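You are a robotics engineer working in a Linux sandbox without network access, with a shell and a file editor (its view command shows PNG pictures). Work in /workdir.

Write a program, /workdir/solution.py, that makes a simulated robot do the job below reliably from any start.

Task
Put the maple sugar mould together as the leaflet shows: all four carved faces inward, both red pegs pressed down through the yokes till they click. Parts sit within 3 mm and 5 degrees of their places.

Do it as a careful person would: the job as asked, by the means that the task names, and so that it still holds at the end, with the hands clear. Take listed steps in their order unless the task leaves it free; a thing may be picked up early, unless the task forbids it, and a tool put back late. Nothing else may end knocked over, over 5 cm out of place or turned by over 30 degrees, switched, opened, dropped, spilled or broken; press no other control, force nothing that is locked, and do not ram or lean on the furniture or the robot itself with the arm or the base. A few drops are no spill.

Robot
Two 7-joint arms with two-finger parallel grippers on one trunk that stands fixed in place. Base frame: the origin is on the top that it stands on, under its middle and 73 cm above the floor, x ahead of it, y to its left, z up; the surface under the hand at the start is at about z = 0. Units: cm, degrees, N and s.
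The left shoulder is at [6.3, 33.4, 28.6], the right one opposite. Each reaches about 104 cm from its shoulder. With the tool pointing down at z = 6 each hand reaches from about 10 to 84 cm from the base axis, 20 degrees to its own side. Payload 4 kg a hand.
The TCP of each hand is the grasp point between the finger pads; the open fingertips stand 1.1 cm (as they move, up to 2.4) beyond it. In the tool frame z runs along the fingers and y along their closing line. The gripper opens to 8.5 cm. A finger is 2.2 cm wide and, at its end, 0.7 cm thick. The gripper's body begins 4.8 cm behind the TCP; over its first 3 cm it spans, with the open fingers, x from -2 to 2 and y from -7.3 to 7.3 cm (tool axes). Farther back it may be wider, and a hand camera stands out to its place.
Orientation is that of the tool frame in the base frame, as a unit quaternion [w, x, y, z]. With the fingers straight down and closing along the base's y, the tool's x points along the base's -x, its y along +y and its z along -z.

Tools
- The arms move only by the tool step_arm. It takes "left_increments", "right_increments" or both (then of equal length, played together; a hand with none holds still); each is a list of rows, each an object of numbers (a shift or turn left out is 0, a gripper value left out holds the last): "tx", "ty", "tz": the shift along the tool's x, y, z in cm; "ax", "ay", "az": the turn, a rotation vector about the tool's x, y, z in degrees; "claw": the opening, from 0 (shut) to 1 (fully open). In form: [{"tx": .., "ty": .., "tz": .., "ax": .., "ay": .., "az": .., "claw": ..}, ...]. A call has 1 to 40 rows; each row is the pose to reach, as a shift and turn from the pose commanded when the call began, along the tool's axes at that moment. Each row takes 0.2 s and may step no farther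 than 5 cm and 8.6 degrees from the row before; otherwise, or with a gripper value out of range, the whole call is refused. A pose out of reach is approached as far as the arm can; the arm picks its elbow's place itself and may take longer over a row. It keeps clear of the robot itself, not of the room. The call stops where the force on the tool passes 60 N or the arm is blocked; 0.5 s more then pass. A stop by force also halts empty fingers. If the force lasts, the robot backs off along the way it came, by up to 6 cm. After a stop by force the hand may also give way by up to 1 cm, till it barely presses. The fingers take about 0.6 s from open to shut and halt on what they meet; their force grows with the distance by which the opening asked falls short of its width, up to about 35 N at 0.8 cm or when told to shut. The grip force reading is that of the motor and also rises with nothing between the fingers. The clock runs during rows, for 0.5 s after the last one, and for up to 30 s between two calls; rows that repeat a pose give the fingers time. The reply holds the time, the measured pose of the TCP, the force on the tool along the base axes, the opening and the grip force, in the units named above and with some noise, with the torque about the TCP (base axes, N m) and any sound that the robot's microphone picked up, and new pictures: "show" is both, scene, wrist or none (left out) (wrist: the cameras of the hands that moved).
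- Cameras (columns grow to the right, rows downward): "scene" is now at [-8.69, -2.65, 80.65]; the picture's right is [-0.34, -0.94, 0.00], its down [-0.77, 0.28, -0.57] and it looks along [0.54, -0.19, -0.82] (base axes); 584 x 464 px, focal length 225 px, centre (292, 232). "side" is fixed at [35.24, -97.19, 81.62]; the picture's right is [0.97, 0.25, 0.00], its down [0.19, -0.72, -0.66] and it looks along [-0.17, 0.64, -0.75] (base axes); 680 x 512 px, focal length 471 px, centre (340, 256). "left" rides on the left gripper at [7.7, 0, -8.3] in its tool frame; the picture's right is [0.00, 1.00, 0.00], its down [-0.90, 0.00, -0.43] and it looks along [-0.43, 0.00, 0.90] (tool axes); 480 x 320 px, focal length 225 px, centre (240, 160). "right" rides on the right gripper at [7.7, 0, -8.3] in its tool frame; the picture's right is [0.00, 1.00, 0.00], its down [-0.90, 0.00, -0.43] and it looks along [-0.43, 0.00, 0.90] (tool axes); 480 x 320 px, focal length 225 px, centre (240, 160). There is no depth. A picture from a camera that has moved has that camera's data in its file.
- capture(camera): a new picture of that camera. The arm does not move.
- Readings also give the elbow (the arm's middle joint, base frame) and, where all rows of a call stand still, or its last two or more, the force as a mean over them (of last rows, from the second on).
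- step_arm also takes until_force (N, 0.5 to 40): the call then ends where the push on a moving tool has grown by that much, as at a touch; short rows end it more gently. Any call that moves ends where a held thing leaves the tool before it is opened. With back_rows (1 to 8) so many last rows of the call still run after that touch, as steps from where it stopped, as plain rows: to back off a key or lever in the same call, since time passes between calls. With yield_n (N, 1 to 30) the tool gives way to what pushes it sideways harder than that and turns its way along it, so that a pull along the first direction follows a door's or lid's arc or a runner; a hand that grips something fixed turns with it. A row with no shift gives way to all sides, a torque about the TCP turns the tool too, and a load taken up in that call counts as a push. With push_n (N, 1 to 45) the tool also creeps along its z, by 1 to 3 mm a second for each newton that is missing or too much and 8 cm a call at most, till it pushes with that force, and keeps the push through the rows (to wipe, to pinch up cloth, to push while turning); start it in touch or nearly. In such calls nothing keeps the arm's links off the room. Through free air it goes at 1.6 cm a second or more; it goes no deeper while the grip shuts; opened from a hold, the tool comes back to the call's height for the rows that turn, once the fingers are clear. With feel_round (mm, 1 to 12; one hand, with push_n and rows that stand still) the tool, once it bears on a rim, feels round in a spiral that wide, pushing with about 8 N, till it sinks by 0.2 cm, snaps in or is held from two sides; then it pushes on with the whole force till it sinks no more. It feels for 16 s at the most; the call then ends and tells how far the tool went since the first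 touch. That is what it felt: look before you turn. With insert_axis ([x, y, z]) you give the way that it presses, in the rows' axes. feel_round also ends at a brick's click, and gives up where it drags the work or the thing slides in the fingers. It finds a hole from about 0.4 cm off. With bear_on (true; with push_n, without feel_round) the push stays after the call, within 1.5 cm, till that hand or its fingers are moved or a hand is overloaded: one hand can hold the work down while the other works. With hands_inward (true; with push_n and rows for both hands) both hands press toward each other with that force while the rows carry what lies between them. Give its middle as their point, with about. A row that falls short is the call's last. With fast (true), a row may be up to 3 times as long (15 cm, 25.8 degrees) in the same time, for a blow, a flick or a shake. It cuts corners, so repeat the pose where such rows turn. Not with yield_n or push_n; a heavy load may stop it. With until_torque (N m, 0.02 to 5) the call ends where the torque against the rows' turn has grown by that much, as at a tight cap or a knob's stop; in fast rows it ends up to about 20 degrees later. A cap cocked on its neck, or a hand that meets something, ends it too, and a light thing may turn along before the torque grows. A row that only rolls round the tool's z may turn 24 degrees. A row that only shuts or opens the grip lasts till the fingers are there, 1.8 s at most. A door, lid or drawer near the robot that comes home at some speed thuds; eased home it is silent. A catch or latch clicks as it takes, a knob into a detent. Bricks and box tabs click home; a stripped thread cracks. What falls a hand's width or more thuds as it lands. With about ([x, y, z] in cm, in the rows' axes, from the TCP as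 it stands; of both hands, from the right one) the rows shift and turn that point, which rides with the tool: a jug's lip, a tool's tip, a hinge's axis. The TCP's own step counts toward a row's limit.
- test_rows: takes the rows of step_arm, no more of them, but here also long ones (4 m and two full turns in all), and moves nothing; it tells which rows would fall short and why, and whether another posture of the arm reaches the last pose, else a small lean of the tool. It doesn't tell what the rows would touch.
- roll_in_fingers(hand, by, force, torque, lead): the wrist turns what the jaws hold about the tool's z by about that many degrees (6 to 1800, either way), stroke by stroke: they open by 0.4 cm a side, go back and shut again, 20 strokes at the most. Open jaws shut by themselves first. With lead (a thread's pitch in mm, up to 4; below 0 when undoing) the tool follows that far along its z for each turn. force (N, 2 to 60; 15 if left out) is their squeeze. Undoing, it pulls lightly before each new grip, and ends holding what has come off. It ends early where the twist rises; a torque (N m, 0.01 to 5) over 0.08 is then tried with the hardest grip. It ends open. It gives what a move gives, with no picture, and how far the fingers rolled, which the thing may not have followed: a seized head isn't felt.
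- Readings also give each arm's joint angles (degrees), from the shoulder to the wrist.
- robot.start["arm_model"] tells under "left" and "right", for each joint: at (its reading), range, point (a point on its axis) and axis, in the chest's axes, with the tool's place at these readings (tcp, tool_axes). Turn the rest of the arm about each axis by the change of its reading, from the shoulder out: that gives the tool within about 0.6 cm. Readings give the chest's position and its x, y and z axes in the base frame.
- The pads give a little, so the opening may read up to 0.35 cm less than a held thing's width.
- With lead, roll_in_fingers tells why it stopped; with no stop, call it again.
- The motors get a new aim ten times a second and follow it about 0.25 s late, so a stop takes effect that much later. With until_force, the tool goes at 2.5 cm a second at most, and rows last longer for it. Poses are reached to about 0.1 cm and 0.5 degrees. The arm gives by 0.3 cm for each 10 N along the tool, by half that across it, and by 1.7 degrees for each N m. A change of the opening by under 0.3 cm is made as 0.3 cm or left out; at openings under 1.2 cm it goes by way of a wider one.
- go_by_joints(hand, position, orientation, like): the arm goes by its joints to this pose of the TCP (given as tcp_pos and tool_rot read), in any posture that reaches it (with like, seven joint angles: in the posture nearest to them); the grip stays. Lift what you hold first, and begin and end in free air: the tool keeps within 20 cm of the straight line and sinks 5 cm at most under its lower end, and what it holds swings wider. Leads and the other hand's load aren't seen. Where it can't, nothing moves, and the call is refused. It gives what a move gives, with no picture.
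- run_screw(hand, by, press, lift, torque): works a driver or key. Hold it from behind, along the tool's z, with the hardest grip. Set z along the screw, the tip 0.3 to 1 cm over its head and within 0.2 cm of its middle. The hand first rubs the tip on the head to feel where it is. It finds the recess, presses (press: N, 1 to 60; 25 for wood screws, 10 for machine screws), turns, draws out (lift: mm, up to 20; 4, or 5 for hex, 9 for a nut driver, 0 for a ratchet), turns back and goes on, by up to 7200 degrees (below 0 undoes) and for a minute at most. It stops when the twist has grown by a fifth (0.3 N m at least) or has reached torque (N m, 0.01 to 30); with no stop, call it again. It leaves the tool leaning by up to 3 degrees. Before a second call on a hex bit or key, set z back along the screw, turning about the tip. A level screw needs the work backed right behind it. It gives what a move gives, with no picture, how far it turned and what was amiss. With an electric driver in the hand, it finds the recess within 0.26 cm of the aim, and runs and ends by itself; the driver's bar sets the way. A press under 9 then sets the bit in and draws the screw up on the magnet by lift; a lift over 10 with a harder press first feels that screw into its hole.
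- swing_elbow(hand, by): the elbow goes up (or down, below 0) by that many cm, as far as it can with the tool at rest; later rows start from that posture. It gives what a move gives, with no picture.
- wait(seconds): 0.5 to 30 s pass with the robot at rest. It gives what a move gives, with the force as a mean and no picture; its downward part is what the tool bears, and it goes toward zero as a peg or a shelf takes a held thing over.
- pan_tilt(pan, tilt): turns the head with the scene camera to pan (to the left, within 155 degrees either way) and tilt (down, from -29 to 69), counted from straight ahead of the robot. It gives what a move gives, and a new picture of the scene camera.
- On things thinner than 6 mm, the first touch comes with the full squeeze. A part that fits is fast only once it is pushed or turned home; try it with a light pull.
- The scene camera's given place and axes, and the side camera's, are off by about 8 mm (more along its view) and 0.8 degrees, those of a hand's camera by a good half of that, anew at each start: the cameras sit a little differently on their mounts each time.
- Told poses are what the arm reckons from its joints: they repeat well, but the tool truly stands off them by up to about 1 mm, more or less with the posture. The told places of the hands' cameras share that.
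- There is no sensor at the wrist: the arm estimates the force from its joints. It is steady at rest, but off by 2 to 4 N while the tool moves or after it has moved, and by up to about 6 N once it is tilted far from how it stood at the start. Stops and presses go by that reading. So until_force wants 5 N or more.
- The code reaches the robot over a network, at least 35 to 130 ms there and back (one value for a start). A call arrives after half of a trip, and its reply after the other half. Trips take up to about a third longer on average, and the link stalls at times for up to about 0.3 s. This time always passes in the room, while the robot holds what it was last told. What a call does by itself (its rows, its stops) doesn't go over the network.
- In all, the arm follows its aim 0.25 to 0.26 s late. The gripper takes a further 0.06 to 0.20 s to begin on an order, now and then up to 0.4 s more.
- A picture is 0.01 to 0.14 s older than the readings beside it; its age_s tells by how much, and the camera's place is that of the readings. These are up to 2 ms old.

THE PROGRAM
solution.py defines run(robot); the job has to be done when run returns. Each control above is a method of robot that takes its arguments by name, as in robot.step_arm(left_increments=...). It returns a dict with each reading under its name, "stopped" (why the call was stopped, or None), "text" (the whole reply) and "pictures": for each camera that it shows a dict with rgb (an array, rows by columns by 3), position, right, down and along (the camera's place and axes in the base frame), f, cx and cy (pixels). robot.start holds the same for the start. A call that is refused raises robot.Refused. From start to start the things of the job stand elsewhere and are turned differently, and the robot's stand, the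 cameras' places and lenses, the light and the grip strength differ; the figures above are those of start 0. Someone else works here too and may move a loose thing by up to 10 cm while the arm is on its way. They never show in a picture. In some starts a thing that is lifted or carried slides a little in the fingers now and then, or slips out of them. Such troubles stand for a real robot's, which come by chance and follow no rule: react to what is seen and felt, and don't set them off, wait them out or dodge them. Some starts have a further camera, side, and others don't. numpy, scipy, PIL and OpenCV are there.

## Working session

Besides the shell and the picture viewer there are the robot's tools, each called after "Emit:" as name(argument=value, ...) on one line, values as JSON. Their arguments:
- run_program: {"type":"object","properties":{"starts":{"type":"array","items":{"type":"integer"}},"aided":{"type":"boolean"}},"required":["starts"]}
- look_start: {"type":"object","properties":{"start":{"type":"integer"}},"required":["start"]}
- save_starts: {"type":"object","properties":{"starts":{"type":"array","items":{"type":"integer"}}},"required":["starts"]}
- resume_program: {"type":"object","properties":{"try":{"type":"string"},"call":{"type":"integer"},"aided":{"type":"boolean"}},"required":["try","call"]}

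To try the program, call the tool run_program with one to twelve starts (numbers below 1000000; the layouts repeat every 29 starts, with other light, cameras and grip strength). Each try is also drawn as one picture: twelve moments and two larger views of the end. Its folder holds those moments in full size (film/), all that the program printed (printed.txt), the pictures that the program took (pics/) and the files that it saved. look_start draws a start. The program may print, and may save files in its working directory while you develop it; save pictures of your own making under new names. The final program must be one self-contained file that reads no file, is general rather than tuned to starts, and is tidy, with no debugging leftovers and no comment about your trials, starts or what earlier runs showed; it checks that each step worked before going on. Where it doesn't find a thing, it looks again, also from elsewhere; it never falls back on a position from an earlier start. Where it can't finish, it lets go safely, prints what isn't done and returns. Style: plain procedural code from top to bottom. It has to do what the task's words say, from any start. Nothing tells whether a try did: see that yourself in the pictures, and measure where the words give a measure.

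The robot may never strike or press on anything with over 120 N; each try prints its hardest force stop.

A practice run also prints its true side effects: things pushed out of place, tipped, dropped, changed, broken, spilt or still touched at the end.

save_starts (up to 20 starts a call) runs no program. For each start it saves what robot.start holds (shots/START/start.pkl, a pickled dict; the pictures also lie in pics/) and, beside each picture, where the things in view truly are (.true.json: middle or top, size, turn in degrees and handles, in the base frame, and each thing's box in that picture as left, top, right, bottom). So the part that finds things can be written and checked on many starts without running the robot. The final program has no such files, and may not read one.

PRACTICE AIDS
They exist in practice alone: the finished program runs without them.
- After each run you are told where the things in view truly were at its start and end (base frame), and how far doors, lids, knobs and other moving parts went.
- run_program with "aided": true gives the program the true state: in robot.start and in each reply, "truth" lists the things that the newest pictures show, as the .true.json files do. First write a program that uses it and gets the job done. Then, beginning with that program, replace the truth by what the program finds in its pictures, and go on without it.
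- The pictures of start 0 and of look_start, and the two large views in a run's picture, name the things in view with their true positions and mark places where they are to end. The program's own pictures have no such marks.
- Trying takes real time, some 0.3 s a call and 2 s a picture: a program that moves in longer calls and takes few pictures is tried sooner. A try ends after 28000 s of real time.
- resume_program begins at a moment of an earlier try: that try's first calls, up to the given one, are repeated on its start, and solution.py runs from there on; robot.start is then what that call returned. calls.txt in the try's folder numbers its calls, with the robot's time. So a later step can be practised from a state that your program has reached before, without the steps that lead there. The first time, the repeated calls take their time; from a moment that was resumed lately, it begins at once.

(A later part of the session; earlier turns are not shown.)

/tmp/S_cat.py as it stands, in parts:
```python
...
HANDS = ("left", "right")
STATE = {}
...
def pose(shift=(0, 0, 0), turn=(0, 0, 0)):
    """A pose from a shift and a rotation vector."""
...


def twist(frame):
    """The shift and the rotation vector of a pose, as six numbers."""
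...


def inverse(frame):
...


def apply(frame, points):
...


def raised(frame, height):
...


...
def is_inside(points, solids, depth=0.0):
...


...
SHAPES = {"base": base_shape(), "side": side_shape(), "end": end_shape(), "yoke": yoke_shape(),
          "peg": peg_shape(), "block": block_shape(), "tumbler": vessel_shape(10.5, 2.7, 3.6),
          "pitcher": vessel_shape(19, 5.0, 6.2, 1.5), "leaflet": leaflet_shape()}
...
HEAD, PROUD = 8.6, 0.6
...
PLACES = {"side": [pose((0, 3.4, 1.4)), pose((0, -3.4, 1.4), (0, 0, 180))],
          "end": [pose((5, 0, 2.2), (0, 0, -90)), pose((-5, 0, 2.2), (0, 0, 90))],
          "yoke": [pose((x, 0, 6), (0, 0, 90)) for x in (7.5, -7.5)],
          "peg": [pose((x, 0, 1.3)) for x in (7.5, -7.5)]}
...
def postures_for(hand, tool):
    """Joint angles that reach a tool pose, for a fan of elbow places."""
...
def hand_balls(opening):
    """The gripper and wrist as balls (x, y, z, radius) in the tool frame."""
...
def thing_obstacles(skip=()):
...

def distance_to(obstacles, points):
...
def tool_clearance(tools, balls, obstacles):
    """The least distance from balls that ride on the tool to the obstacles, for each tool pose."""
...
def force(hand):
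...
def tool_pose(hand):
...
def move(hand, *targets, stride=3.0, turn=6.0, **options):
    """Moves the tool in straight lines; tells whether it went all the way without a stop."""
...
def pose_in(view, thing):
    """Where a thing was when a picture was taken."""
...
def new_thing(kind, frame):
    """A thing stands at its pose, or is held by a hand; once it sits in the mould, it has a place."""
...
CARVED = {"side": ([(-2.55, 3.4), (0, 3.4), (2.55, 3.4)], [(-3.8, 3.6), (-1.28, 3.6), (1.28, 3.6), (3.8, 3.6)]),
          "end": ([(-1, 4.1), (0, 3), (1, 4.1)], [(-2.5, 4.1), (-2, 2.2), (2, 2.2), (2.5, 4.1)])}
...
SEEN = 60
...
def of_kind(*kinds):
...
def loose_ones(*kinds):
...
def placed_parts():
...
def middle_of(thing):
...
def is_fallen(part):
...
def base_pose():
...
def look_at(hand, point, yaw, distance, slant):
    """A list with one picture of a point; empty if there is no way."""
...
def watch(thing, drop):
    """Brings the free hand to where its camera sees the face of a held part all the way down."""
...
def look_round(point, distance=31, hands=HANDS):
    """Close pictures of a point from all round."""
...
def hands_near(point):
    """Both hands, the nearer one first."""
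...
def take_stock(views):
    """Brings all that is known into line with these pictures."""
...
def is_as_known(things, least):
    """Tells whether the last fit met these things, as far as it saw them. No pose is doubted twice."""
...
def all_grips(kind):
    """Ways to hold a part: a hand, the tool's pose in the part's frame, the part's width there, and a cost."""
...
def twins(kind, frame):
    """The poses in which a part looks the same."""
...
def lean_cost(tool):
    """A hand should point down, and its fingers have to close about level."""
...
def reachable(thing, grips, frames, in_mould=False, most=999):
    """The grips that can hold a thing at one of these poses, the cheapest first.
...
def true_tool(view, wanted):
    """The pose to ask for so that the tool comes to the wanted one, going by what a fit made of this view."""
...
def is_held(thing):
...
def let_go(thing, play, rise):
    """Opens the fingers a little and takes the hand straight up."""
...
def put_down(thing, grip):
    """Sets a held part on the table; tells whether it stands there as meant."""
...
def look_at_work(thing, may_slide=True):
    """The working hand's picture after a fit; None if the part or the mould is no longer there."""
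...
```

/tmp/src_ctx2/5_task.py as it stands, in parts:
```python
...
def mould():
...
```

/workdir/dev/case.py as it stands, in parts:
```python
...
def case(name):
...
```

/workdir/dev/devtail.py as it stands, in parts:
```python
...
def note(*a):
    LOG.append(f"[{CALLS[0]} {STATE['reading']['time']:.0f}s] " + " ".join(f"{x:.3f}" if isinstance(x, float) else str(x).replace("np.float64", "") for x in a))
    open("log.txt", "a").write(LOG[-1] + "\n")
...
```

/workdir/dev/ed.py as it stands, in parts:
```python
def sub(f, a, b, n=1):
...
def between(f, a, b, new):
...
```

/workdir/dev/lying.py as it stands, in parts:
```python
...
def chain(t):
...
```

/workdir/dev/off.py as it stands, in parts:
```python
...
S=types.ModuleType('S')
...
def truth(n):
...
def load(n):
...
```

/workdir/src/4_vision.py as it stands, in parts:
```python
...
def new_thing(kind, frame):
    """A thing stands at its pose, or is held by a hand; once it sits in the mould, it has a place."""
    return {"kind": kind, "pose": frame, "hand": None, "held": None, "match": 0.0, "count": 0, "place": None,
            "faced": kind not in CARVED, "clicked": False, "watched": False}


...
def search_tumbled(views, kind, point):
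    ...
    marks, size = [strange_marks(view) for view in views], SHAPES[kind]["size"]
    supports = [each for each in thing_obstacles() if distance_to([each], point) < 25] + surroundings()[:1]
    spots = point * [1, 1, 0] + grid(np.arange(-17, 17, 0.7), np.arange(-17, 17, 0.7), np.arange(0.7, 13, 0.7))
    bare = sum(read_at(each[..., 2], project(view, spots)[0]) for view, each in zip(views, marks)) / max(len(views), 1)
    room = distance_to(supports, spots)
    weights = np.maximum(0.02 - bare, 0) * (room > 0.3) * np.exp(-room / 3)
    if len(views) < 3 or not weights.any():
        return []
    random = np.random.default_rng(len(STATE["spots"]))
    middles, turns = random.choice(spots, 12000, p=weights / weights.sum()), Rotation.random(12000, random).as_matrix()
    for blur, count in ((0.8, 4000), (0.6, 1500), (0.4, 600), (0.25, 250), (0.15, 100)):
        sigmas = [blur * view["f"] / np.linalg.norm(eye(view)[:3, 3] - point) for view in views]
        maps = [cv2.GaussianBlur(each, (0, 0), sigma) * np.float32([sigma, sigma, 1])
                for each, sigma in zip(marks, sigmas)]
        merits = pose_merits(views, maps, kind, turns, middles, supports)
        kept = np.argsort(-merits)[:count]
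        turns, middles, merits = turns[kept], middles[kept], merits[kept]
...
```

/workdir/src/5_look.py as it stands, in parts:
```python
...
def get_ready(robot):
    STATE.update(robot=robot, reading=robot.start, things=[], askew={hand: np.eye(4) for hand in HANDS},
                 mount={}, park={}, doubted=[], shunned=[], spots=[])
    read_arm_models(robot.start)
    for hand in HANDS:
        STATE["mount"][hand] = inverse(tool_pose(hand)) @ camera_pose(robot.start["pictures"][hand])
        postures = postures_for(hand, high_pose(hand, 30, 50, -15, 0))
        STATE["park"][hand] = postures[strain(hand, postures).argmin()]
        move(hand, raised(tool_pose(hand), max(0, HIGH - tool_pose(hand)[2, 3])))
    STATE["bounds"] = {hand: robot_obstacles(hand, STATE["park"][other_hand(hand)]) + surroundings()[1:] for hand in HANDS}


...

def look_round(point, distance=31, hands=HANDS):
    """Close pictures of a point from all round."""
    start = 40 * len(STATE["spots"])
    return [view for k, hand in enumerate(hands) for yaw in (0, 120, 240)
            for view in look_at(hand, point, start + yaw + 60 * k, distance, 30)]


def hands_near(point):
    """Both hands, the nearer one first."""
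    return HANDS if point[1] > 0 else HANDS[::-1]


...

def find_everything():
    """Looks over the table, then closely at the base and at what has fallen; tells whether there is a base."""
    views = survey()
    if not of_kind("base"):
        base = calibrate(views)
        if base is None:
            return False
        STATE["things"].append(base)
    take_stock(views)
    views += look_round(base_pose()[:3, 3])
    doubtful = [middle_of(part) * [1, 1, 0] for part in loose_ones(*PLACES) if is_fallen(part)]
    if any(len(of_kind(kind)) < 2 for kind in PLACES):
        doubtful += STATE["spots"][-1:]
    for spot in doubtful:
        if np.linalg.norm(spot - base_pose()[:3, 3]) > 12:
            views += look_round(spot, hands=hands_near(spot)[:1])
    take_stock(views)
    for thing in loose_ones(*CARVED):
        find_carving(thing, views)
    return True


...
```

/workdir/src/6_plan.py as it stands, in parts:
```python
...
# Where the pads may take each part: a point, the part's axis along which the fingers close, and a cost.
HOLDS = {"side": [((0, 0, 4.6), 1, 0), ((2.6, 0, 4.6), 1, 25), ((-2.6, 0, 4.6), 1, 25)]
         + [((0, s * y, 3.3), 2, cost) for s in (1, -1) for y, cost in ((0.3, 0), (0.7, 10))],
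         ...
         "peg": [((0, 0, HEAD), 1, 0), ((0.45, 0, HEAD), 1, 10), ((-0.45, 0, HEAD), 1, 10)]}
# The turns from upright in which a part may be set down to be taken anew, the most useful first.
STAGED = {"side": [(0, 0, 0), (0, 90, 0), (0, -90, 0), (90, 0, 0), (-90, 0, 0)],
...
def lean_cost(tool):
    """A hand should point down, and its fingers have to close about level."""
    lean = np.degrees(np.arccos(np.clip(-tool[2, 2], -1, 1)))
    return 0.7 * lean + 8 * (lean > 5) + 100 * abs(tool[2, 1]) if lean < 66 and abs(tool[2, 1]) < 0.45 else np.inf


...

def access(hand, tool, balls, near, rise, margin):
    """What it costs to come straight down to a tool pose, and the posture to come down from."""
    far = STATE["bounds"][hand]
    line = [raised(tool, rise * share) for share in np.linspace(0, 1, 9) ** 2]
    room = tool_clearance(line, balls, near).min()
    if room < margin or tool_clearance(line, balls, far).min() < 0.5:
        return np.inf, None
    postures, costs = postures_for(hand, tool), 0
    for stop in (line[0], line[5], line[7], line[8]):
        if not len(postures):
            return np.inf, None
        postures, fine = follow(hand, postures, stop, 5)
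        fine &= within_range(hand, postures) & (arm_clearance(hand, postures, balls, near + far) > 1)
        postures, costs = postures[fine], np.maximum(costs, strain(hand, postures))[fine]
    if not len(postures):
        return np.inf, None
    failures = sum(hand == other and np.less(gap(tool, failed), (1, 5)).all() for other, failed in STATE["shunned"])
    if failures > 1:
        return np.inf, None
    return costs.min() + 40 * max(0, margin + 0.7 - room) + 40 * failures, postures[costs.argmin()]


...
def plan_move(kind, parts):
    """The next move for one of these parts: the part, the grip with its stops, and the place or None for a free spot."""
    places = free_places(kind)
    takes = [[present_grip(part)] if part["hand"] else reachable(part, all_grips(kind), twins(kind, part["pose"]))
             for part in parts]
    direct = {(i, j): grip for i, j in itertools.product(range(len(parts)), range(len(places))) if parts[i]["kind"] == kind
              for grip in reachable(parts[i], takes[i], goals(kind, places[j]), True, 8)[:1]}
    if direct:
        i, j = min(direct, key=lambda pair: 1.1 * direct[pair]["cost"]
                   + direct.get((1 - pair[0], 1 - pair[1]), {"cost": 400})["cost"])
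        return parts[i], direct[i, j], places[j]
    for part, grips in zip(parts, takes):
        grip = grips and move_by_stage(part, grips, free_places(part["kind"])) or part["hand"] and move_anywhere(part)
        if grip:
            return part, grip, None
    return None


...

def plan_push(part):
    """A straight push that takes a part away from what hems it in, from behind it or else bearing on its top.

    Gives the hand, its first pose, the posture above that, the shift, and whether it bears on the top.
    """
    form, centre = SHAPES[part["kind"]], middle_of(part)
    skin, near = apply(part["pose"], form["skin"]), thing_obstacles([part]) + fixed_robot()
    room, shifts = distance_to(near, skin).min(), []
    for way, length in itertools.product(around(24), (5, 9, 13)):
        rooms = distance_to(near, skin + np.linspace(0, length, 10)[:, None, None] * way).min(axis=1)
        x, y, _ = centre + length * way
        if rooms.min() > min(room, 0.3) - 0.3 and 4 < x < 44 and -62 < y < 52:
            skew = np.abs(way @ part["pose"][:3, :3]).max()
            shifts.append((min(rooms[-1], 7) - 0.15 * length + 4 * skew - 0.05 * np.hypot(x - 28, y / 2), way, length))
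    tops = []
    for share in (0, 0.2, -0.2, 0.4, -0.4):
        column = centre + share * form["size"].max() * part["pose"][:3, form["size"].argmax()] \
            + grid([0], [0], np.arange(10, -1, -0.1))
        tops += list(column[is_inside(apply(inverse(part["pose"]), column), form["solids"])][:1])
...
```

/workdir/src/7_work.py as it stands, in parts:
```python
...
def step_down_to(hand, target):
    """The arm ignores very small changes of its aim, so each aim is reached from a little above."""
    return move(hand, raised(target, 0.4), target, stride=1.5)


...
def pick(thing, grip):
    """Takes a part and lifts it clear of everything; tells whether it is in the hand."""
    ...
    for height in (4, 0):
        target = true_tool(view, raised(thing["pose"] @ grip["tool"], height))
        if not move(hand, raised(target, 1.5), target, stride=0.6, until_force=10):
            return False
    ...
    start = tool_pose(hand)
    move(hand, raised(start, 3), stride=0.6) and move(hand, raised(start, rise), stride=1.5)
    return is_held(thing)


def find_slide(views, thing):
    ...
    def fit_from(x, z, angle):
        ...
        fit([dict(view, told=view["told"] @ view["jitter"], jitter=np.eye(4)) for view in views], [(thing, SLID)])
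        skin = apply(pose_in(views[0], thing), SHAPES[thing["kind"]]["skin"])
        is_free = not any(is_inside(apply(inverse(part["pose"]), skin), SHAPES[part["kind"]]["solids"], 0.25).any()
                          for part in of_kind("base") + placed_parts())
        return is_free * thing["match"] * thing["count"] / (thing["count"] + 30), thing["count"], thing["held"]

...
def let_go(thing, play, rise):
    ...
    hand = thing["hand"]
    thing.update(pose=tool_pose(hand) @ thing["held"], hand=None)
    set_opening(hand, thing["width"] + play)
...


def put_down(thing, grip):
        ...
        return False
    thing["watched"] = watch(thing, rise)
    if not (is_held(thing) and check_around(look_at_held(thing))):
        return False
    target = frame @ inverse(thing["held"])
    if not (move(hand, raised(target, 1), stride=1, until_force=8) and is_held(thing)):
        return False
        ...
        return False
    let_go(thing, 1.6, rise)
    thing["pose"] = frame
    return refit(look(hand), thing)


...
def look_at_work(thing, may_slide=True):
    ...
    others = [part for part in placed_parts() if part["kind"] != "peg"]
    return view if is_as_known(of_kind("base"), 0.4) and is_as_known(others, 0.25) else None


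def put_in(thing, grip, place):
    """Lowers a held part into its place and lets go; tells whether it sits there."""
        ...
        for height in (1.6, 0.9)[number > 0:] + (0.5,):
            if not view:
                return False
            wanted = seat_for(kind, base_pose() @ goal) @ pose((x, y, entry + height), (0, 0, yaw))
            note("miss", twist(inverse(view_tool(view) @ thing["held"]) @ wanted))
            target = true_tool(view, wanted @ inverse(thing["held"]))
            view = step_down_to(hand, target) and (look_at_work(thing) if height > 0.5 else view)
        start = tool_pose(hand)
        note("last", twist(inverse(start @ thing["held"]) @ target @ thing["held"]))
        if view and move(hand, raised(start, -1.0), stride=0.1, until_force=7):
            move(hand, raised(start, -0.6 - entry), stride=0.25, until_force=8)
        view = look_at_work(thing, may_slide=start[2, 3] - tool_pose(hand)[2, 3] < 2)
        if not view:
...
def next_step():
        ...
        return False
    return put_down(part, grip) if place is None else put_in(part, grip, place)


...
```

```bash
cd /workdir && cp -r src /tmp/src_ctx6 && cat dev/ed.py dev/ev2.sh dev/e3.py | head -70; ls /tmp/cases; cat dev/lying.py
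```

```text
def sub(f, a, b, n=1):
    f='/workdir/src/'+F[f]; s=open(f).read(); assert s.count(a)>=1,(f,a); s=s.replace(a,b) if n==0 else s.replace(a,b,n); open(f,'w').write(s)
def between(f, a, b, new):
    f='/workdir/src/'+F[f]; s=open(f).read(); i=s.index(a); j=s.index(b,i) if b else len(s); open(f,'w').write(s[:i]+new+s[j:])
F={1:'1_head.py',2:'2_shapes.py',3:'3_arm.py',4:'4_vision.py',5:'5_look.py',6:'6_plan.py',7:'7_work.py'}
#!/bin/bash
cd /workdir; export OMP_NUM_THREADS=1; python3 dev/evalt.py 0 2 > /tmp/e0.txt 2>&1 & python3 dev/evalt.py 1 2 > /tmp/e1.txt 2>&1; wait; cat /tmp/e0.txt /tmp/e1.txt
SHAPES={}
import pickle,time
np.set_printoptions(precision=3,suppress=True,linewidth=160)
SURVEY=[(36,10,0,15),(16,10,20,0),(26,20,90,0),(30,10,180,-5),(34,48,180,-5),(22,8,-90,-5),(26,50,-90,-12),(34,42,-15,12)]
def run(robot):
    STATE.update(robot=robot,reading=robot.start,things=[],wall=58.)
    read_arm_models(robot.start)
    V=[]
    def snap(h,p): V.append(dict(hand=h,pic=p,tool=tool_pose(h),width=width(h),joints={k:joints(k) for k in HANDS}))
    for h in HANDS: snap(h,robot.start['pictures'][h])
    for h in HANDS:
        t=tool_pose(h); move(h,raised(t,max(0,35-t[2,3])))
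    def at(h,x,y,yaw,tilt):
        s=1 if h=='left' else -1
        t0=time.time(); s0=STATE['reading']['time']
        ok=go_to(h,pointing_down((x,s*y,35),s*yaw,tilt))
        (h,x,y,yaw,ok,joints(h),round(time.time()-t0,1),round(STATE['reading']['time']-s0,1))
        return ok
    at('right',30,50,0,0)
    for h in HANDS:
        for v in SURVEY:
            if at(h,*v):
                t0=time.time(); snap(h,call('capture',camera=h)['pictures'][h])
        at(h,30,50,-15,0)
    pickle.dump((V,{k:v for k,v in robot.start.items() if k!='pictures'}),open('survey.pkl','wb'))
    h='left'
    L=[]
    tgt=pointing_down((30,25,30),-70)
    go_to(h,tgt)
    def rec(tag): L.append((tag,twist(inverse(tgt)@tool_pose(h)),joints(h)))
    for i in range(4): call('wait',seconds=1.0); rec('wait')
    for k,d in (('ty',.03),('tx',.03),('az',.12)):
        for sg in (1,-1):
            for i in range(7): step(h,[{k:d*sg}]); rec(k+str(sg))
    for i in range(10): step(h,[{'tz':.2}]); rec('tz')
    for i in range(4): step(h,[{'tz':-1}]); rec('up');step(h,[{'tz':.5},{'tz':1},{'tz':1}]); rec('dn')
    open('log.txt','w').write('\n'.join(f'{a} {b.round(2)} {c}' for a,b,c in L))
013_start14_177_side.pkl
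013_start14_341_end.pkl
013_start14_624_yoke.pkl
013_start16_184_side.pkl
013_start16_353_end.pkl
013_start16_433_end.pkl
013_start16_614_yoke.pkl
013_start16_689_yoke.pkl
013_start17_162_side.pkl
013_start17_274_end.pkl
013_start17_486_yoke.pkl
013_start18_125_side.pkl
013_start18_334_yoke.pkl
015_start0_370_side.pkl
015_start11_229_end.pkl
015_start11_428_yoke.pkl
015_start19_124_side.pkl
015_start19_191_side.pkl
015_start19_384_side.pkl
015_start19_696_yoke.pkl
015_start20_1045_yoke.pkl
015_start20_131_side.pkl
015_start20_661_end.pkl
015_start21_232_end.pkl
015_start22_205_end.pkl
015_start23_167_side.pkl
015_start23_246_end.pkl
015_start23_507_yoke.pkl
015_start25_237_end.pkl
015_start26_134_side.pkl
015_start26_277_end.pkl
015_start28_132_side.pkl
015_start2_265_end.pkl
015_start2_329_yoke.pkl
015_start3_157_side.pkl
truth.p
# lying.py seed count : planner on parts that lie flat near where they stood
import sys;sys.path.insert(0,'/workdir/dev'); 
from i import *
def setup(n,kind,rng):
    fake(n)
    for k in S.PLACES:
        if k==kind: break
        for t,pl in zip(S.of_kind(k),S.PLACES[k]): t['place']=pl; t['pose']=S.base_pose()@pl
    t=S.of_kind(kind)[rng.integers(2)]
    turn={'side':[(90,0,0),(-90,0,0)],'end':[(90,0,0),(-90,0,0),(90,0,0),(-90,0,0),(0,90,0)],'yoke':[(90,0,0),(90,0,0),(180,0,0)],'peg':[(0,85.5,0)]}[kind]
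    turn=turn[rng.integers(len(turn))]; p0=t['pose'][:3,3]*[1,1,0]
    for _ in range(500):
        share=rng.random()**3; c=p0+share*(S.base_pose()[:3,3]-p0)+np.r_[rng.normal(0,4.5,2),0]
        f=S.pose(c,(0,0,rng.uniform(0,360)))@S.resting(kind,turn)
        if S.distance_to(S.thing_obstacles([t])+S.fixed_robot(),S.apply(f,S.SHAPES[kind]['skin'])).min()>0.05: break
    t['pose']=f; return t,turn
def chain(t):
    out=[]; kind=t['kind']
    for _ in range(6):
        p=S.plan_move(kind,[t])
        if not p:
            q=S.plan_push(t)
            if not q: return out+['STUCK']
            out.append(f'push{q[0][0]}{np.linalg.norm(q[3]):.0f}'); t['pose']=S.pose(q[3]-0.9*S.unit(q[3]))@t['pose']; continue
        _,g,pl=p; tilt=[round(np.degrees(np.arccos(np.clip(-(s[0]@g['tool'])[2,2],-1,1)))) for s in g['stops']]
        t['pose']=g['stops'][-1][0]
        out.append(f"{g['hand'][0].upper()}{g['cost']:.0f}/{tilt[0]},{tilt[1]}"+(f'*{np.abs(t["pose"][2,:3]).argmax()}' if pl is None else ''))
        if pl is not None: return out
    return out+['LOOP']
if __name__=='__main__':
  for seed in range(int(sys.argv[1]),int(sys.argv[2])):
    rng=np.random.default_rng(seed); kind=list(S.PLACES)[seed%4]; n=rng.integers(29); t,turn=setup(n,kind,rng); t0=time.time(); c=S.middle_of(t)[:2].round()
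    print(seed,n,kind,turn[:2],c,' '.join(chain(t)),f'{time.time()-t0:.0f}s',flush=True)
```

```bash
cd /workdir/dev && cat evalt.py && python3 - <<'E'
from ed import *
# --- safety
sub(7,'''    return move(hand, raised(target, 0.4), target, stride=1.5)''','''    return move(hand, raised(target, 0.4), target, stride=0.6, until_force=14)''')
# --- approach in the plane between the fingers
sub(6,'''def access(hand, tool, balls, near, rise, margin):
    """What it costs to come straight down to a tool pose, and the posture to come down from."""
    far = STATE["bounds"][hand]
    line = [raised(tool, rise * share) for share in np.linspace(0, 1, 9) ** 2]''','''def backed(tool, height):
    """A tool pose drawn back upward; at first it keeps to the plane between the fingers."""
    aside = -tool[2, 1] * tool[:2, 1] / (1 - tool[2, 1] ** 2)
    return pose((*min(height, 4) * aside, height)) @ tool


def access(hand, tool, balls, near, rise, margin):
    """What it costs to come down to a tool pose, and the posture to come down from."""
    far = STATE["bounds"][hand]
    line = [backed(tool, rise * share) for share in np.linspace(0, 1, 9) ** 2]''')
sub(6,'''    """A hand should point down, and its fingers have to close about level."""''','''    """A hand should point down, with its fingers closing about level."""''')
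sub(6,"abs(tool[2, 1]) < 0.45 else np.inf","abs(tool[2, 1]) < 0.76 else np.inf")
sub(7,'''        target = true_tool(view, raised(thing["pose"] @ grip["tool"], height))
        if not move(hand, raised(target, 1.5), target, stride=0.6, until_force=10):''','''        stops = [true_tool(view, backed(thing["pose"] @ grip["tool"], height + more)) for more in (1.5, 0)]
        if not move(hand, *stops, stride=0.6, until_force=10):''')
sub(7,'''    move(hand, raised(start, 3), stride=0.6) and move(hand, raised(start, rise), stride=1.5)
    return is_held(thing)''','''    if move(hand, backed(start, 4), stride=0.6):
        move(hand, backed(start, rise), stride=1.5)
    return is_held(thing)''')
between(6,'HOLDS = {','# The turns from upright','''HOLDS = {"side": [((0, 0, 4.6), 1, 0), ((0, 0, 2), 1, 30)]
         + [((s * x, 0, 4.6), 1, cost) for s in (1, -1) for x, cost in ((2.6, 25), (8.2, 80))]
         + [((x, s * y, 3.3), 2, cost + 10 * abs(x)) for s in (1, -1) for x in (0, 2.8, -2.8)
            for y, cost in ((0.3, 0), (0.7, 10))],
         "end": [((0, 0, 5.7), 1, 0), ((0, 0, 4), 1, 20), ((0, 0, 1.5), 1, 40), ((2, 0, 4), 1, 40), ((-2, 0, 4), 1, 40)]
         + [((0, s * y, z), 0, cost + more) for s in (1, -1) for z, more in ((3.6, 0), (1.2, 40))
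            for y, cost in ((0.35, 0), (0.75, 10))],
         "yoke": [((s * x, 0, z), 1, cost) for s in (1, -1) for x, z, cost in ((5.45, 1.5, 0), (4.3, 2.8, 20))]
         + [((0, 0, 1.5), 1, 0), ((0, 0, 1.5), 2, 0), ((0, 0.45, 1.5), 2, 10), ((0, -0.45, 1.5), 2, 10)]
         + [((s * 5.1, 0, 1.5), 2, 40) for s in (1, -1)],
         "peg": [((0, 0, HEAD), 1, 0), ((0.45, 0, HEAD), 1, 10), ((-0.45, 0, HEAD), 1, 10)]}
''')
# --- no push that takes the mould along
sub(6,'''        rooms = distance_to(near, skin + np.linspace(0, length, 10)[:, None, None] * way).min(axis=1)
        x, y, _ = centre + length * way
        if rooms.min() > min(room, 0.3) - 0.3 and 4 < x < 44 and -62 < y < 52:''','''        swept = skin + np.linspace(0, length, 20)[:, None, None] * way
        rooms = distance_to(near, swept).min(axis=1)
        x, y, _ = centre + length * way
        if rooms.min() > min(room, 0.3) - 0.3 and 4 < x < 44 and -62 < y < 52 and not is_in_mould(swept.reshape(-1, 3)):''')
sub(6,'''def plan_push(part):''','''def is_in_mould(points):
    """Tells whether any of these points lies well inside the wood of the mould."""
    return any(is_inside(apply(inverse(part["pose"]), points), SHAPES[part["kind"]]["solids"], 0.25).any()
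               for part in of_kind("base") + placed_parts())


def plan_push(part):''')
between(7,'''        skin = apply(pose_in(views[0], thing)''','''        return is_free''','''        is_free = not is_in_mould(apply(pose_in(views[0], thing), SHAPES[thing["kind"]]["skin"]))
''')
E
cat > pl.py <<'E'
import sys;sys.path.insert(0,'/workdir/dev')
from case import *
import time
from lying import chain
T=pickle.load(open('/tmp/cases/truth.p','rb'))
for name in sys.argv[1:]:
    V,kind=case(name); key=[k for k in T if name in k][0]
    f=T[key]; t=S.new_thing(kind,f); t['faced']=True
    S.STATE['things'].append(t); S.STATE['shunned']=[]
    t0=time.time()
    print(name,kind,S.twist(S.inverse(S.base_pose())@f).round(1),' '.join(chain(t)),f'{time.time()-t0:.0f}s',flush=True)
E
cat i.py off.py | head -80; cd ..; dev/build.sh; python3 -c "
import pickle;T=pickle.load(open('/tmp/cases/truth.p','rb'));print(list(T))"
```

```text
# evalt.py part of : tumbled search over the saved cases (variant code in /tmp/var.py)
import sys; sys.path.insert(0,'/workdir/dev')
from case import *
if os.environ.get('VAR'): exec(open(os.environ['VAR']).read(),S.__dict__)
T=pickle.load(open('/tmp/cases/truth.p','rb')); part,of=int(sys.argv[1]),int(sys.argv[2])
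for name in list(T)[part::of][:int(os.environ.get('N',99))]:
    V,kind=case('t'+name+'_'); S.forget([t for t in S.loose_ones(kind) if S.is_fallen(t)])
    ref=S.new_thing(kind,T[name]); mid=S.middle_of(ref); pm=S.pose_merits; log=[]
    def spy(views,maps,k,turns,middles,sup,last=[None]):
        r=pm(views,maps,k,turns,middles,sup)
        if last[0] is not maps:
            last[0]=maps; log.append(f"{pm(views,maps,k,T[name][None,:3,:3],mid[None],sup)[0]:.2f}/{r.max():.2f}")
        return r
    S.pose_merits=spy; t0=time.time(); pt=S.STATE['spots'][-1]; R=S.search_tumbled(V,kind,pt); S.pose_merits=pm
    b=max(R,key=lambda t:t['match']) if R else dict(ref,match=0,pose=np.eye(4))
    ok=np.linalg.norm(S.middle_of(b)-mid)<1.5 and b["match"]>.7
    print(name.ljust(8),kind,'OK  ' if ok else 'MISS',' '.join(log),[round(float(t['match']),2) for t in R],f'{time.time()-t0:.0f}s d{np.linalg.norm((mid-pt)[:2]):.0f}',flush=True)
import sys;sys.path.insert(0,'dev')
from off import *
def fake(n):
    st=pickle.load(open(f'shots/{n}/start.pkl','rb'))
    class R: start=st
    S.move=lambda *a,**k:True
    S.get_ready(R); S.STATE['things']=[S.new_thing(t['kind'],t['pose']) for t in truth(n)]
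def solve():
    out=[]
    for _ in range(16):
        kinds=[k for k in S.PLACES if S.free_places(k) and S.loose_ones(k)]
        if not kinds: break
        kind=kinds[0]; p=S.plan_move(kind,S.loose_ones(kind))
        if not p:
            out.append(kind+'-NONE'); t=S.loose_ones(kind)[0]; t['place']=S.free_places(kind)[0]; t['pose']=S.base_pose()@t['place']; continue
        t,g,pl=p; tilt=[round(np.degrees(np.arccos(np.clip(-(s[0]@g['tool'])[2,2],-1,1)))) for s in g['stops']]
        out.append(f"{kind[0]}{g['hand'][0].upper()}{g['cost']:.0f}"+(f"/{tilt[0]},{tilt[1]}" if max(tilt) else '')+('*' if pl is None else ''))
        t['pose']=g['stops'][-1][0]; t['place']=pl
    return out
if __name__=='__main__':
  for n in map(int,sys.argv[1:]):
    fake(n);t0=time.time(); out=solve()
    print(n,' '.join(out),f'{time.time()-t0:.0f}s',flush=True)
import pickle,numpy as np,sys,glob,json,cv2,time,types
np.set_printoptions(precision=3,suppress=True,linewidth=170)
S=types.ModuleType('S')
import os
src=''.join(open(f).read() for f in sorted(glob.glob('/workdir/src/*.py')))
open('/tmp/S_cat.py','w').write(src);cv2.setNumThreads(1)
S.note=lambda *a:print(*a) if os.environ.get("V") else None
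exec(compile(src,'/tmp/S_cat.py','exec'),S.__dict__)
KIND={'mould base':'base','mould side':'side','mould end':'end','notched yoke':'yoke','locking peg':'peg','peg block':'block','plastic tumbler':'tumbler','water pitcher':'pitcher','leaflet':'leaflet'}
def truth(n):
    out={}
    for f in glob.glob(f'/workdir/shots/{n%29}/pics/*.true.json'):
        for t in json.load(open(f))['things']:
            if t['name'] in KIND: out[(t['name'],tuple(t['centre']))]=t
    return [thing_of(t) for t in out.values()]
def thing_of(t):
    k=KIND[t['name']]
    return dict(kind=k,hand=None,held=None,pose=S.pose((*t['centre'][:2],t['foot_top_z'][0]),(0,0,t['yaw']+(90 if k=='yoke' else 0)))@S.pose((2.45*(k=='pitcher'),0,0)))
def load(n):
    V,st=pickle.load(open(glob.glob(f'/workdir/runs/00[5-9]_start{n}/survey.pkl')[0],'rb'))
    S.STATE.clear();S.STATE.update(things=[],wall=58.,askew={h:np.eye(4) for h in S.HANDS},mount={})
    S.read_arm_models(st)
    for h in S.HANDS:
        t=np.mean([S.twist(S.inverse(v['tool'])@S.camera_pose(v['pic'])) for v in V if v['hand']==h],0); S.STATE['mount'][h]=S.pose(t[:3],t[3:])
    views=[]
    for v in V:
        S.STATE['reading']={**{h+'_joint angles':v['joints'][h] for h in S.HANDS},**{h+'_width':v['width'] for h in S.HANDS}}
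        views.append(S.make_view(v['hand'],v['pic']))
    return views
def draw(view,things,sc=2,cover=True):
    im=np.clip(view['image'],0,255).astype(np.uint8)[:,:,::-1].copy()
    if cover: im[view['cover']<900]=im[view['cover']<900]*.6+np.array([100,0,0])
    im=cv2.resize(im,None,fx=sc,fy=sc,interpolation=cv2.INTER_CUBIC)
    for t in things:
        p,w,tr=S.clear_edges(view,t)
        if len(p)==0: continue
        u=S.project(view,S.apply(S.pose_in(view,t),p))[0]
        for a,b in zip(u,tr):
            x,y=((a+.5)*sc-.5).round().astype(int); 
            if sc>3: cv2.circle(im,(int(x),int(y)),1,(0,255,0) if b>.5 else (255,255,0),-1)
            else: im[y,x]=(0,255,0) if b>.5 else (255,255,0)
    return im[::-1,::-1]
def sheet(ims,cols,out):
    ims=list(ims)
    while len(ims)%cols: ims.append(ims[0]*0)
    cv2.imwrite(out,np.vstack([np.hstack(ims[i:i+cols]) for i in range(0,len(ims),cols)]))
def show(t): 
    p=t['pose'];return f"{t['kind']}({p[0,3]:.2f},{p[1,3]:.2f},{np.degrees(np.arctan2(p[1,0],p[0,0])):.1f}) m{t.get('match',0):.2f} n{t.get('count',0):.0f}"
['20_131', '28_132', '21_232', '23_507', '26_277', '14_177', '14_341', '16_689', '17_274', '17_486', '18_334', '11_229', '11_428', '19_191', '19_384', '19_696', '20_1045', '22_205', '3_157']
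```

```bash
cd /workdir && export OMP_NUM_THREADS=1; (timeout 550 python3 dev/pl.py 20_131 28_132 21_232 23_507 > /tmp/p0.txt 2>&1 &  timeout 550 python3 dev/pl.py 26_277 19_696 11_428 3_157 20_1045 > /tmp/p1.txt 2>&1; wait); cat /tmp/p0.txt /tmp/p1.txt; python3 dev/case.py 21_232 23_507 26_277 19_696 11_428
```

```text
20_131 side [-1.   3.4  2.3 -9.9 -0.1 -0.8] R35/10,0 2s
28_132 side [  0.1   3.4   2.  -15.3  -1.4   0.2] R48/15,0 2s
21_232 end [  5.1  -2.    6.3 -31.6 -32.5 -85.8] L51/4,45 2s
23_507 yoke [  8.6  -0.    6.8 -29.9 -29.8  86.6] STUCK 1s
26_277 end [  6.3  -2.6   8.7  26.6 113.  112.9] L123/60,30*2 R2/0,0 7s
19_696 yoke [  8.7  -0.    6.9  31.6 -31.8 -86.4] STUCK 1s
11_428 yoke [  7.5   0.2   7.    0.    0.5 -89.4] R43/0,0 2s
3_157 side [ 0.3  3.4  1.8  0.3 -2.4  0.2] L27/2,0 2s
20_1045 yoke [ 57.6  11.5   1.1 -85.1  31.7 -31.9] R21/1,0*1 R100/30,60*0 R115/45,45 70s
```

View /tmp/a.png

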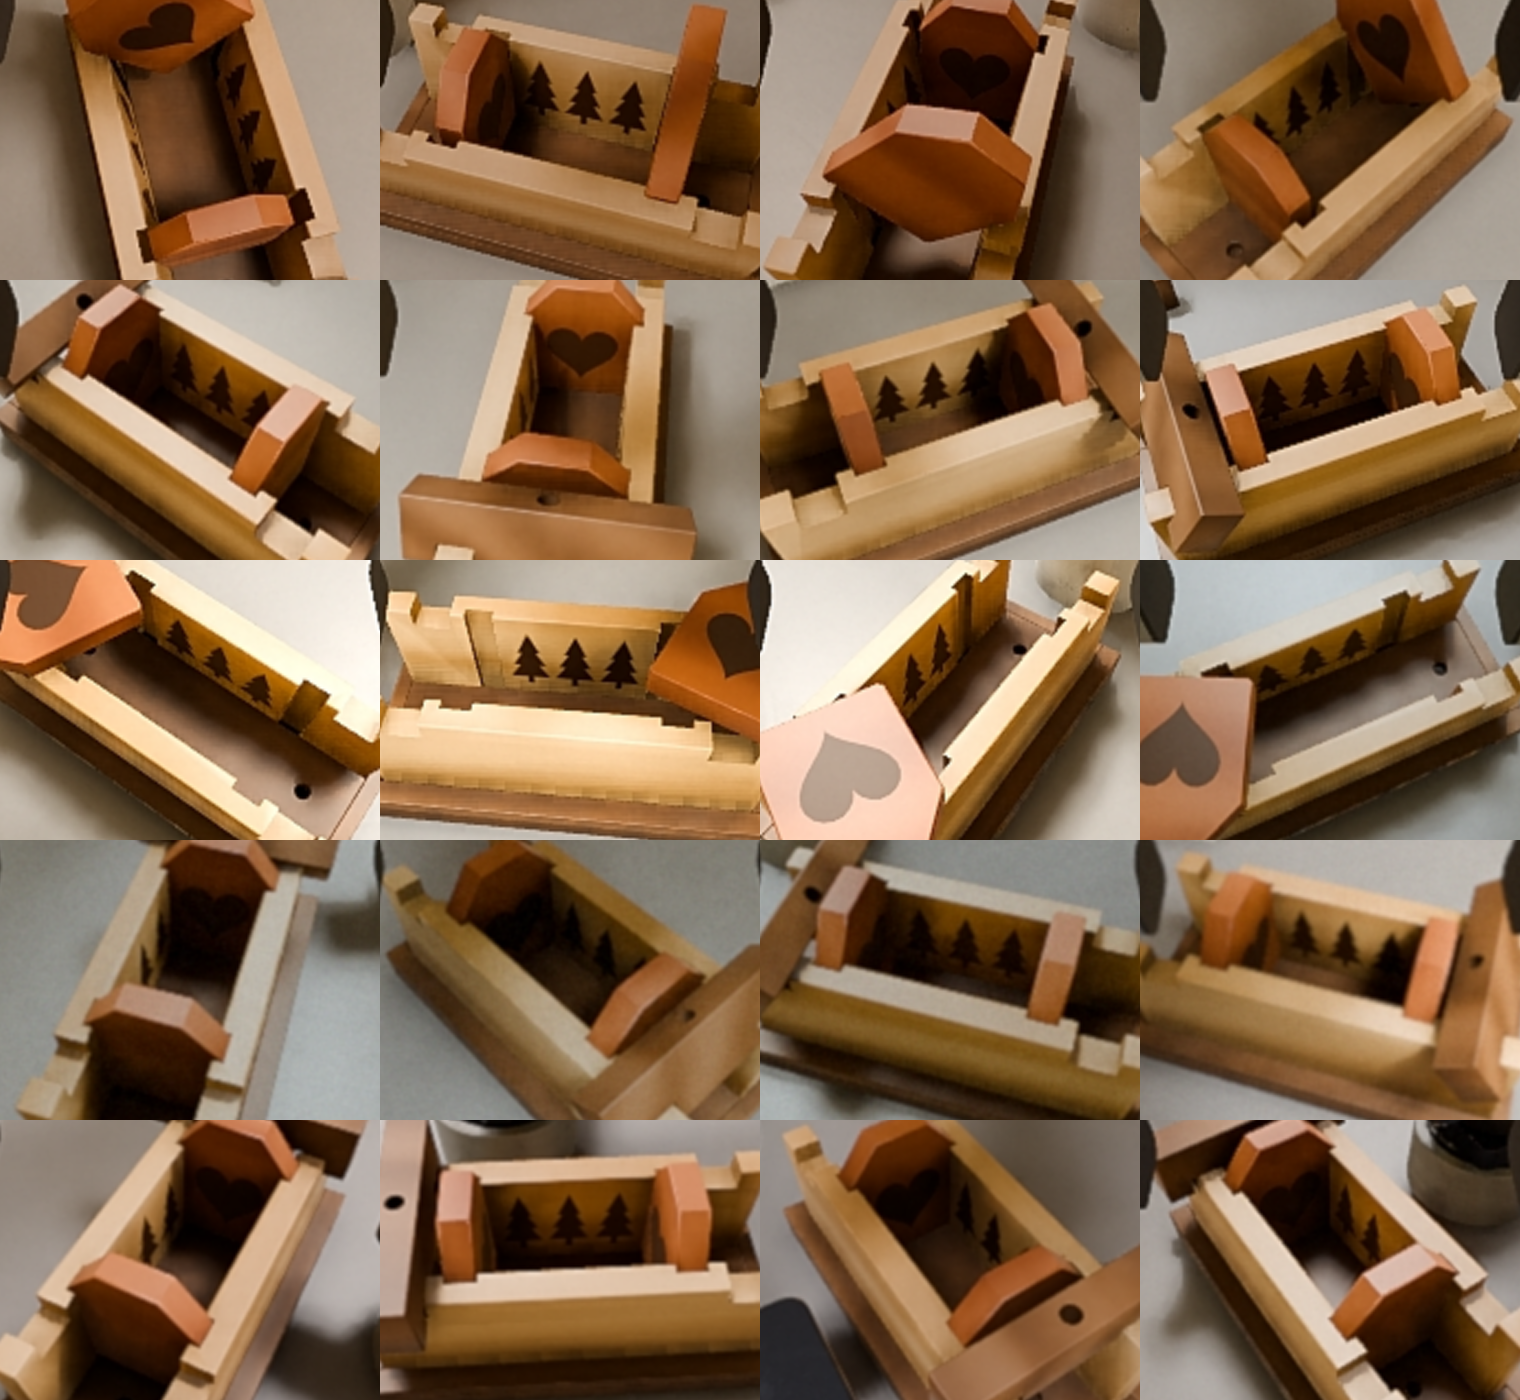

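```bash
cd /workdir && cat > /tmp/dbg.py <<'E'
import sys;sys.path.insert(0,'/workdir/dev')
from case import *
T=pickle.load(open('/tmp/cases/truth.p','rb'))
for name in sys.argv[1:]:
    V,kind=case(name); f=T[name]; t=S.new_thing(kind,f); S.STATE['things'].append(t); S.STATE['shunned']=[]
    print(name,'base',S.twist(S.base_pose()).round(1), [(x['kind'],S.twist(x['pose'])[:3].round(0)) for x in S.loose_ones(*S.LOOSE,'tumbler')])
    near=S.thing_obstacles([t]); out=[]
    for g in S.all_grips(kind):
        tool=f@g['tool']; lc=S.lean_cost(tool)
        if lc<1e9:
            balls=S.hand_balls(g['width']+1.6); line=[S.backed(tool,6.5*s) for s in np.linspace(0,1,9)**2]
            room=S.tool_clearance(line,balls,near).min()
            out.append((round(room,2),g['hand'],round(lc),S.twist(g['tool']).round(1).tolist(),round(S.tool_clearance(line,balls,S.STATE['bounds'][g['hand']]).min(),1),len(S.postures_for(g['hand'],tool)),S.access(g['hand'],tool,balls,near,6.5,.3)[0]))
    for o in sorted(out,key=lambda o:-o[0])[:12]: print(o)
    print(len(S.reachable(t,S.all_grips(kind),S.twins(kind,f))))
E
OMP_NUM_THREADS=1 python3 /tmp/dbg.py 23_507 19_696 | sed 's/np.float64//g' | cut -c1-260
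```

```text
23_507 base [ 26.3  15.1  -0.    0.1  -0.  -88.3] [('tumbler', array([ 54., -15.,  -0.])), ('tumbler', array([ 51., -24.,   0.])), ('tumbler', array([ 54., -33.,   0.])), ('block', array([ 34., -28.,   0.])), ('yoke', array([9., 3., 0.])), ('yoke', array([27.,
((0.13), 'left', 109, [-6.6, 0.0, 2.7, 0.0, 135.0, 0.0], (0.3), 0, inf)
((0.13), 'right', 109, [-6.6, 0.0, 2.7, 0.0, 135.0, 0.0], (0.2), 22, inf)
((0.13), 'left', 109, [-6.6, 0.0, 2.7, -166.3, 0.0, -68.9], (0.3), 0, inf)
((0.13), 'right', 109, [-6.6, 0.0, 2.7, -166.3, 0.0, -68.9], (0.2), 22, inf)
((0.11), 'left', 98, [5.9, 0.0, 3.1, -0.0, -165.0, -0.0], (13.0), 23, inf)
((0.11), 'right', 98, [5.9, 0.0, 3.1, -0.0, -165.0, -0.0], (8.0), 9, inf)
((0.11), 'left', 98, [5.9, 0.0, 3.1, 178.5, -0.0, -23.5], (12.9), 27, inf)
((0.11), 'right', 98, [5.9, 0.0, 3.1, 178.5, -0.0, -23.5], (8.0), 9, inf)
((0.11), 'left', 98, [-5.9, 0.0, 3.1, 0.0, 165.0, 0.0], (-3.9), 0, inf)
((0.11), 'right', 98, [-5.9, 0.0, 3.1, 0.0, 165.0, 0.0], (-4.7), 24, inf)
((0.11), 'left', 98, [-5.9, 0.0, 3.1, -178.5, 0.0, -23.5], (-3.9), 0, inf)
((0.11), 'right', 98, [-5.9, 0.0, 3.1, -178.5, 0.0, -23.5], (-4.7), 24, inf)
0
19_696 base [  18.9   11.    -0.    -0.    -0.  -107.4] [('tumbler', array([ 54., -15.,  -0.])), ('tumbler', array([ 51., -24.,   0.])), ('tumbler', array([ 54., -33.,   0.])), ('block', array([ 43., -24.,   0.])), ('yoke', array([ 20., -25.,  -0.])), ('yoke',
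((0.15), 'left', 113, [6.6, 0.0, 2.7, -0.0, -135.0, -0.0], (-1.4), 0, inf)
((0.15), 'right', 113, [6.6, 0.0, 2.7, -0.0, -135.0, -0.0], (-1.7), 19, inf)
((0.15), 'left', 113, [6.6, 0.0, 2.7, 166.3, -0.0, -68.9], (-1.4), 0, inf)
((0.15), 'right', 113, [6.6, 0.0, 2.7, 166.3, -0.0, -68.9], (-1.7), 19, inf)
((0.12), 'left', 103, [5.9, 0.0, 3.1, -0.0, -165.0, -0.0], (-5.8), 0, inf)
((0.12), 'right', 103, [5.9, 0.0, 3.1, -0.0, -165.0, -0.0], (-6.3), 25, inf)
((0.12), 'left', 103, [5.9, 0.0, 3.1, 178.5, -0.0, -23.5], (-5.8), 0, inf)
((0.12), 'right', 103, [5.9, 0.0, 3.1, 178.5, -0.0, -23.5], (-6.3), 25, inf)
((0.1), 'left', 107, [6.3, 0.0, 3.0, -0.0, -150.0, -0.0], (-7.0), 0, inf)
((0.1), 'right', 107, [6.3, 0.0, 3.0, -0.0, -150.0, -0.0], (-8.5), 22, inf)
((0.1), 'left', 107, [6.3, 0.0, 3.0, 173.9, -0.0, -46.6], (-7.0), 0, inf)
((0.1), 'right', 107, [6.3, 0.0, 3.0, 173.9, -0.0, -46.6], (-8.5), 22, inf)
0
```

```bash
cd /workdir/dev && python3 - <<'E'
from ed import *
sub(6,'''         + [((s * 5.1, 0, 1.5), 2, 40) for s in (1, -1)],''','''         + [((s * 5.8, 0, 1.5), axis, 60) for s in (1, -1) for axis in (1, 2)],''')
E
cd ..; export OMP_NUM_THREADS=1; (timeout 550 python3 dev/pl.py 23_507 > /tmp/p0.txt 2>&1 &  timeout 550 python3 dev/pl.py 19_696 > /tmp/p1.txt 2>&1; wait); cat /tmp/p0.txt /tmp/p1.txt
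```

```text
23_507 yoke [  8.6  -0.    6.8 -29.9 -29.8  86.6] L224/41,15 1s
19_696 yoke [  8.7  -0.    6.9  31.6 -31.8 -86.4] R229/43,15 1s
```

```bash
cd /workdir && python3 - <<'E'
import glob,re,collections,numpy as np
res=collections.defaultdict(list)
for f in sorted(glob.glob('runs/01[1-5]*/log.txt')):
    kind=None
    for l in open(f):
        if ' plan ' in l: kind=l.split()[3]
        if '] mould [' in l:
            m=re.findall(r'\(\(([\d.]+)\), (\d+)\)',l)
            if m: res[kind].append((float(m[-1][0]),int(m[-1][1]),f[5:-8]+l.split()[0]))
for k,v in res.items():
    a=np.array([x[:2] for x in v]); print(k,len(v),np.percentile(a[:,0],[0,1,5,25,50]).round(2),np.percentile(a[:,1],[0,5,50]),[x for x in sorted(v) if x[1]>60][:5])
E
```

```text
side 261 [0.03 0.06 0.63 0.84 0.87] [146. 290. 476.] [(0.03, 492, '015_start20[185'), (0.04, 477, '015_start20[155'), (0.06, 454, '015_start20[297'), (0.06, 465, '015_start20[284'), (0.07, 448, '015_start20[243')]
end 446 [0.21 0.42 0.59 0.77 0.83] [ 14.   54.5 222. ] [(0.21, 188, '015_start11[140'), (0.22, 183, '015_start11[143'), (0.43, 80, '011_start9[148'), (0.44, 73, '015_start19[616'), (0.45, 238, '011_start1[176')]
yoke 332 [0.5  0.63 0.68 0.8  0.85] [ 34.   51.  201.5] [(0.62, 273, '013_start17[396'), (0.63, 167, '015_start22[407'), (0.63, 260, '013_start17[382'), (0.66, 136, '015_start22[410'), (0.66, 259, '011_start24[246')]
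peg 147 [0.43 0.49 0.6  0.71 0.81] [ 23.   29.9 148. ] [(0.43, 62, '011_start6[417'), (0.58, 71, '013_start17[723'), (0.6, 158, '011_start1[337'), (0.6, 163, '011_start24[343'), (0.63, 144, '013_start18[438')]
```

```bash
cd /workdir/dev && python3 - <<'E'
from ed import *
# --- a part that fails twice in one grip is set down and taken anew
sub(4,'''"faced": kind not in CARVED, "clicked": False, "watched": False}''','''"faced": kind not in CARVED, "clicked": False, "watched": False, "misses": 0}''')
sub(6,'''    direct = {(i, j): grip for i, j in itertools.product(range(len(parts)), range(len(places))) if parts[i]["kind"] == kind
''','''    direct = {(i, j): grip for i, j in itertools.product(range(len(parts)), range(len(places)))
              if parts[i]["kind"] == kind and parts[i]["misses"] < 2
''')
sub(6,'''    """The next move for one of these parts: the part, the grip with its stops, and the place or None for a free spot."""''',
'''    """The next move for one of these parts: the part, the grip with its stops, and the place or None for a free spot.

    A part that has twice failed to go in is set down, to be taken anew.
    """''')
sub(7,'''    thing.update(pose=tool_pose(hand) @ thing["held"], hand=None)''','''    thing.update(pose=tool_pose(hand) @ thing["held"], hand=None, misses=0)''')
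sub(7,'''    return put_down(part, grip) if place is None else put_in(part, grip, place)''','''    return put_down(part, grip) if place is None else put_in(part, grip, place)''')
sub(7,'''    thing["watched"] = watch(thing, rise)
    view = look_at_work(thing)
''','''    thing["watched"] = watch(thing, rise)
    thing["misses"] += 1
    view = look_at_work(thing)
''')
sub(7,'''    return view if is_as_known(of_kind("base"), 0.4) and is_as_known(others, 0.25) else None''','''    is_met = thing["count"] < SEEN or thing["match"] > 0.35
    return view if is_met and is_as_known(of_kind("base"), 0.4) and is_as_known(others, 0.25) else None''')
between(7,'''    if not (move(hand, raised(target, 1), stride=1, until_force=8) and is_held(thing)):''','''    let_go(thing, 1.6, rise)
    thing["pose"] = frame''','''    for _ in range(2):
        if is_held(thing) and tool_pose(hand)[2, 3] > target[2, 3] + 0.6 \\
                and move(hand, raised(target, 1), stride=0.6, until_force=8):
            move(hand, raised(target, -0.2), stride=0.1, until_force=6)
    note("put down", tool_pose(hand)[2, 3] - target[2, 3])
    if not is_held(thing) or tool_pose(hand)[2, 3] > target[2, 3] + 4:
        return False
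''')
# --- feeling in
sub(7,'''def put_in(thing, grip, place):''','''def feel_in(thing, height):
    """Slides a part to and fro on the rim that it has met, with the tool at this height, so that it can sink in.

    It goes only along the part's y and about its z, which doesn't rock the sides in their grooves.
    """
    hand = thing["hand"]
    frame = raised(tool_pose(hand), height - tool_pose(hand)[2, 3]) @ thing["held"]
    stops = [frame @ pose((0, 0.2 * np.sin(3 * phase), 0), (0, 0, 1.2 * np.sin(phase))) @ inverse(thing["held"])
             for phase in np.radians(range(0, 361, 10))]
    return move(hand, *stops, until_force=20)


def put_in(thing, grip, place):''')
between(7,'''        if view and move(hand, raised(start, -1.0)''','''        view = look_at_work(thing, may_slide=''','''        if not view:
            return False
        entered = move(hand, raised(start, -1.0), stride=0.1, until_force=7)
        if not entered and is_held(thing) and feel_in(thing, min(tool_pose(hand)[2, 3] - 0.1, start[2, 3] - 0.65)):
            note("felt", tool_pose(hand)[2, 3] - start[2, 3], force(hand))
            entered = move(hand, raised(start, -1.1), stride=0.1, until_force=6)
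        if entered:
            move(hand, raised(start, -0.6 - entry), stride=0.25, until_force=8)
''')
# --- looking again while something is missing
between(5,'def look_round(','def hands_near','''def look_round(point, distance=31, hands=HANDS):
    """Close pictures of a point from all round, each time from other sides."""
    start = next(STATE["rounds"]) * 37
    return [view for k, hand in enumerate(hands) for yaw in (0, 120, 240)
            for view in look_at(hand, point, start + yaw + 60 * k, distance, 30)]


''')
sub(5,'''mount={}, park={}, doubted=[], shunned=[], spots=[])''','''mount={}, park={}, doubted=[], shunned=[], spots=[], rounds=itertools.count(),
                 random=np.random.default_rng(0))''')
sub(4,'''    random = np.random.default_rng(len(STATE["spots"]))''','''    random = STATE["random"]''')
between(5,'''    views += look_round(base_pose()[:3, 3])
    doubtful''','''    for thing in loose_ones(*CARVED):
        find_carving''','''    for distance in (31, 27, 38):
        views += look_round(base_pose()[:3, 3], distance)
        doubtful = [middle_of(part) * [1, 1, 0] for part in loose_ones(*PLACES) if is_fallen(part)]
        for spot in doubtful + STATE["spots"][-1:] * (not is_all_found()):
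            if np.linalg.norm(spot - base_pose()[:3, 3]) > 12:
                views += look_round(spot, distance, hands_near(spot)[:1])
        take_stock(views)
        if is_all_found():
            break
''')
sub(5,'''def find_everything():
    """Looks over the table, then closely at the base and at what has fallen; tells whether there is a base."""''','''def is_all_found():
    """Tells whether all parts are known, and the fallen ones surely."""
    doubtful = [part for part in loose_ones("side", "end", "yoke") if is_fallen(part) and part["match"] < 0.7]
    return not doubtful and all(len(of_kind(kind)) == 2 for kind in PLACES)


def find_everything():
    """Looks over the table, then closely at the base and at what has fallen; tells whether there is a base."""''')
E
grep -n "pickle\|deepcopy" devtail.py | head -3; python3 -c "
import pickle,copy,itertools,warnings; c=itertools.count(); print(copy.deepcopy(c))"
```

```text
4:import pickle, time, copy
12:    return copy.deepcopy({k: v for k, v in STATE.items() if k not in ("robot", "reading")})
14:    pickle.dump(snapshot(), STATES); STATES.flush()
count(0)
```

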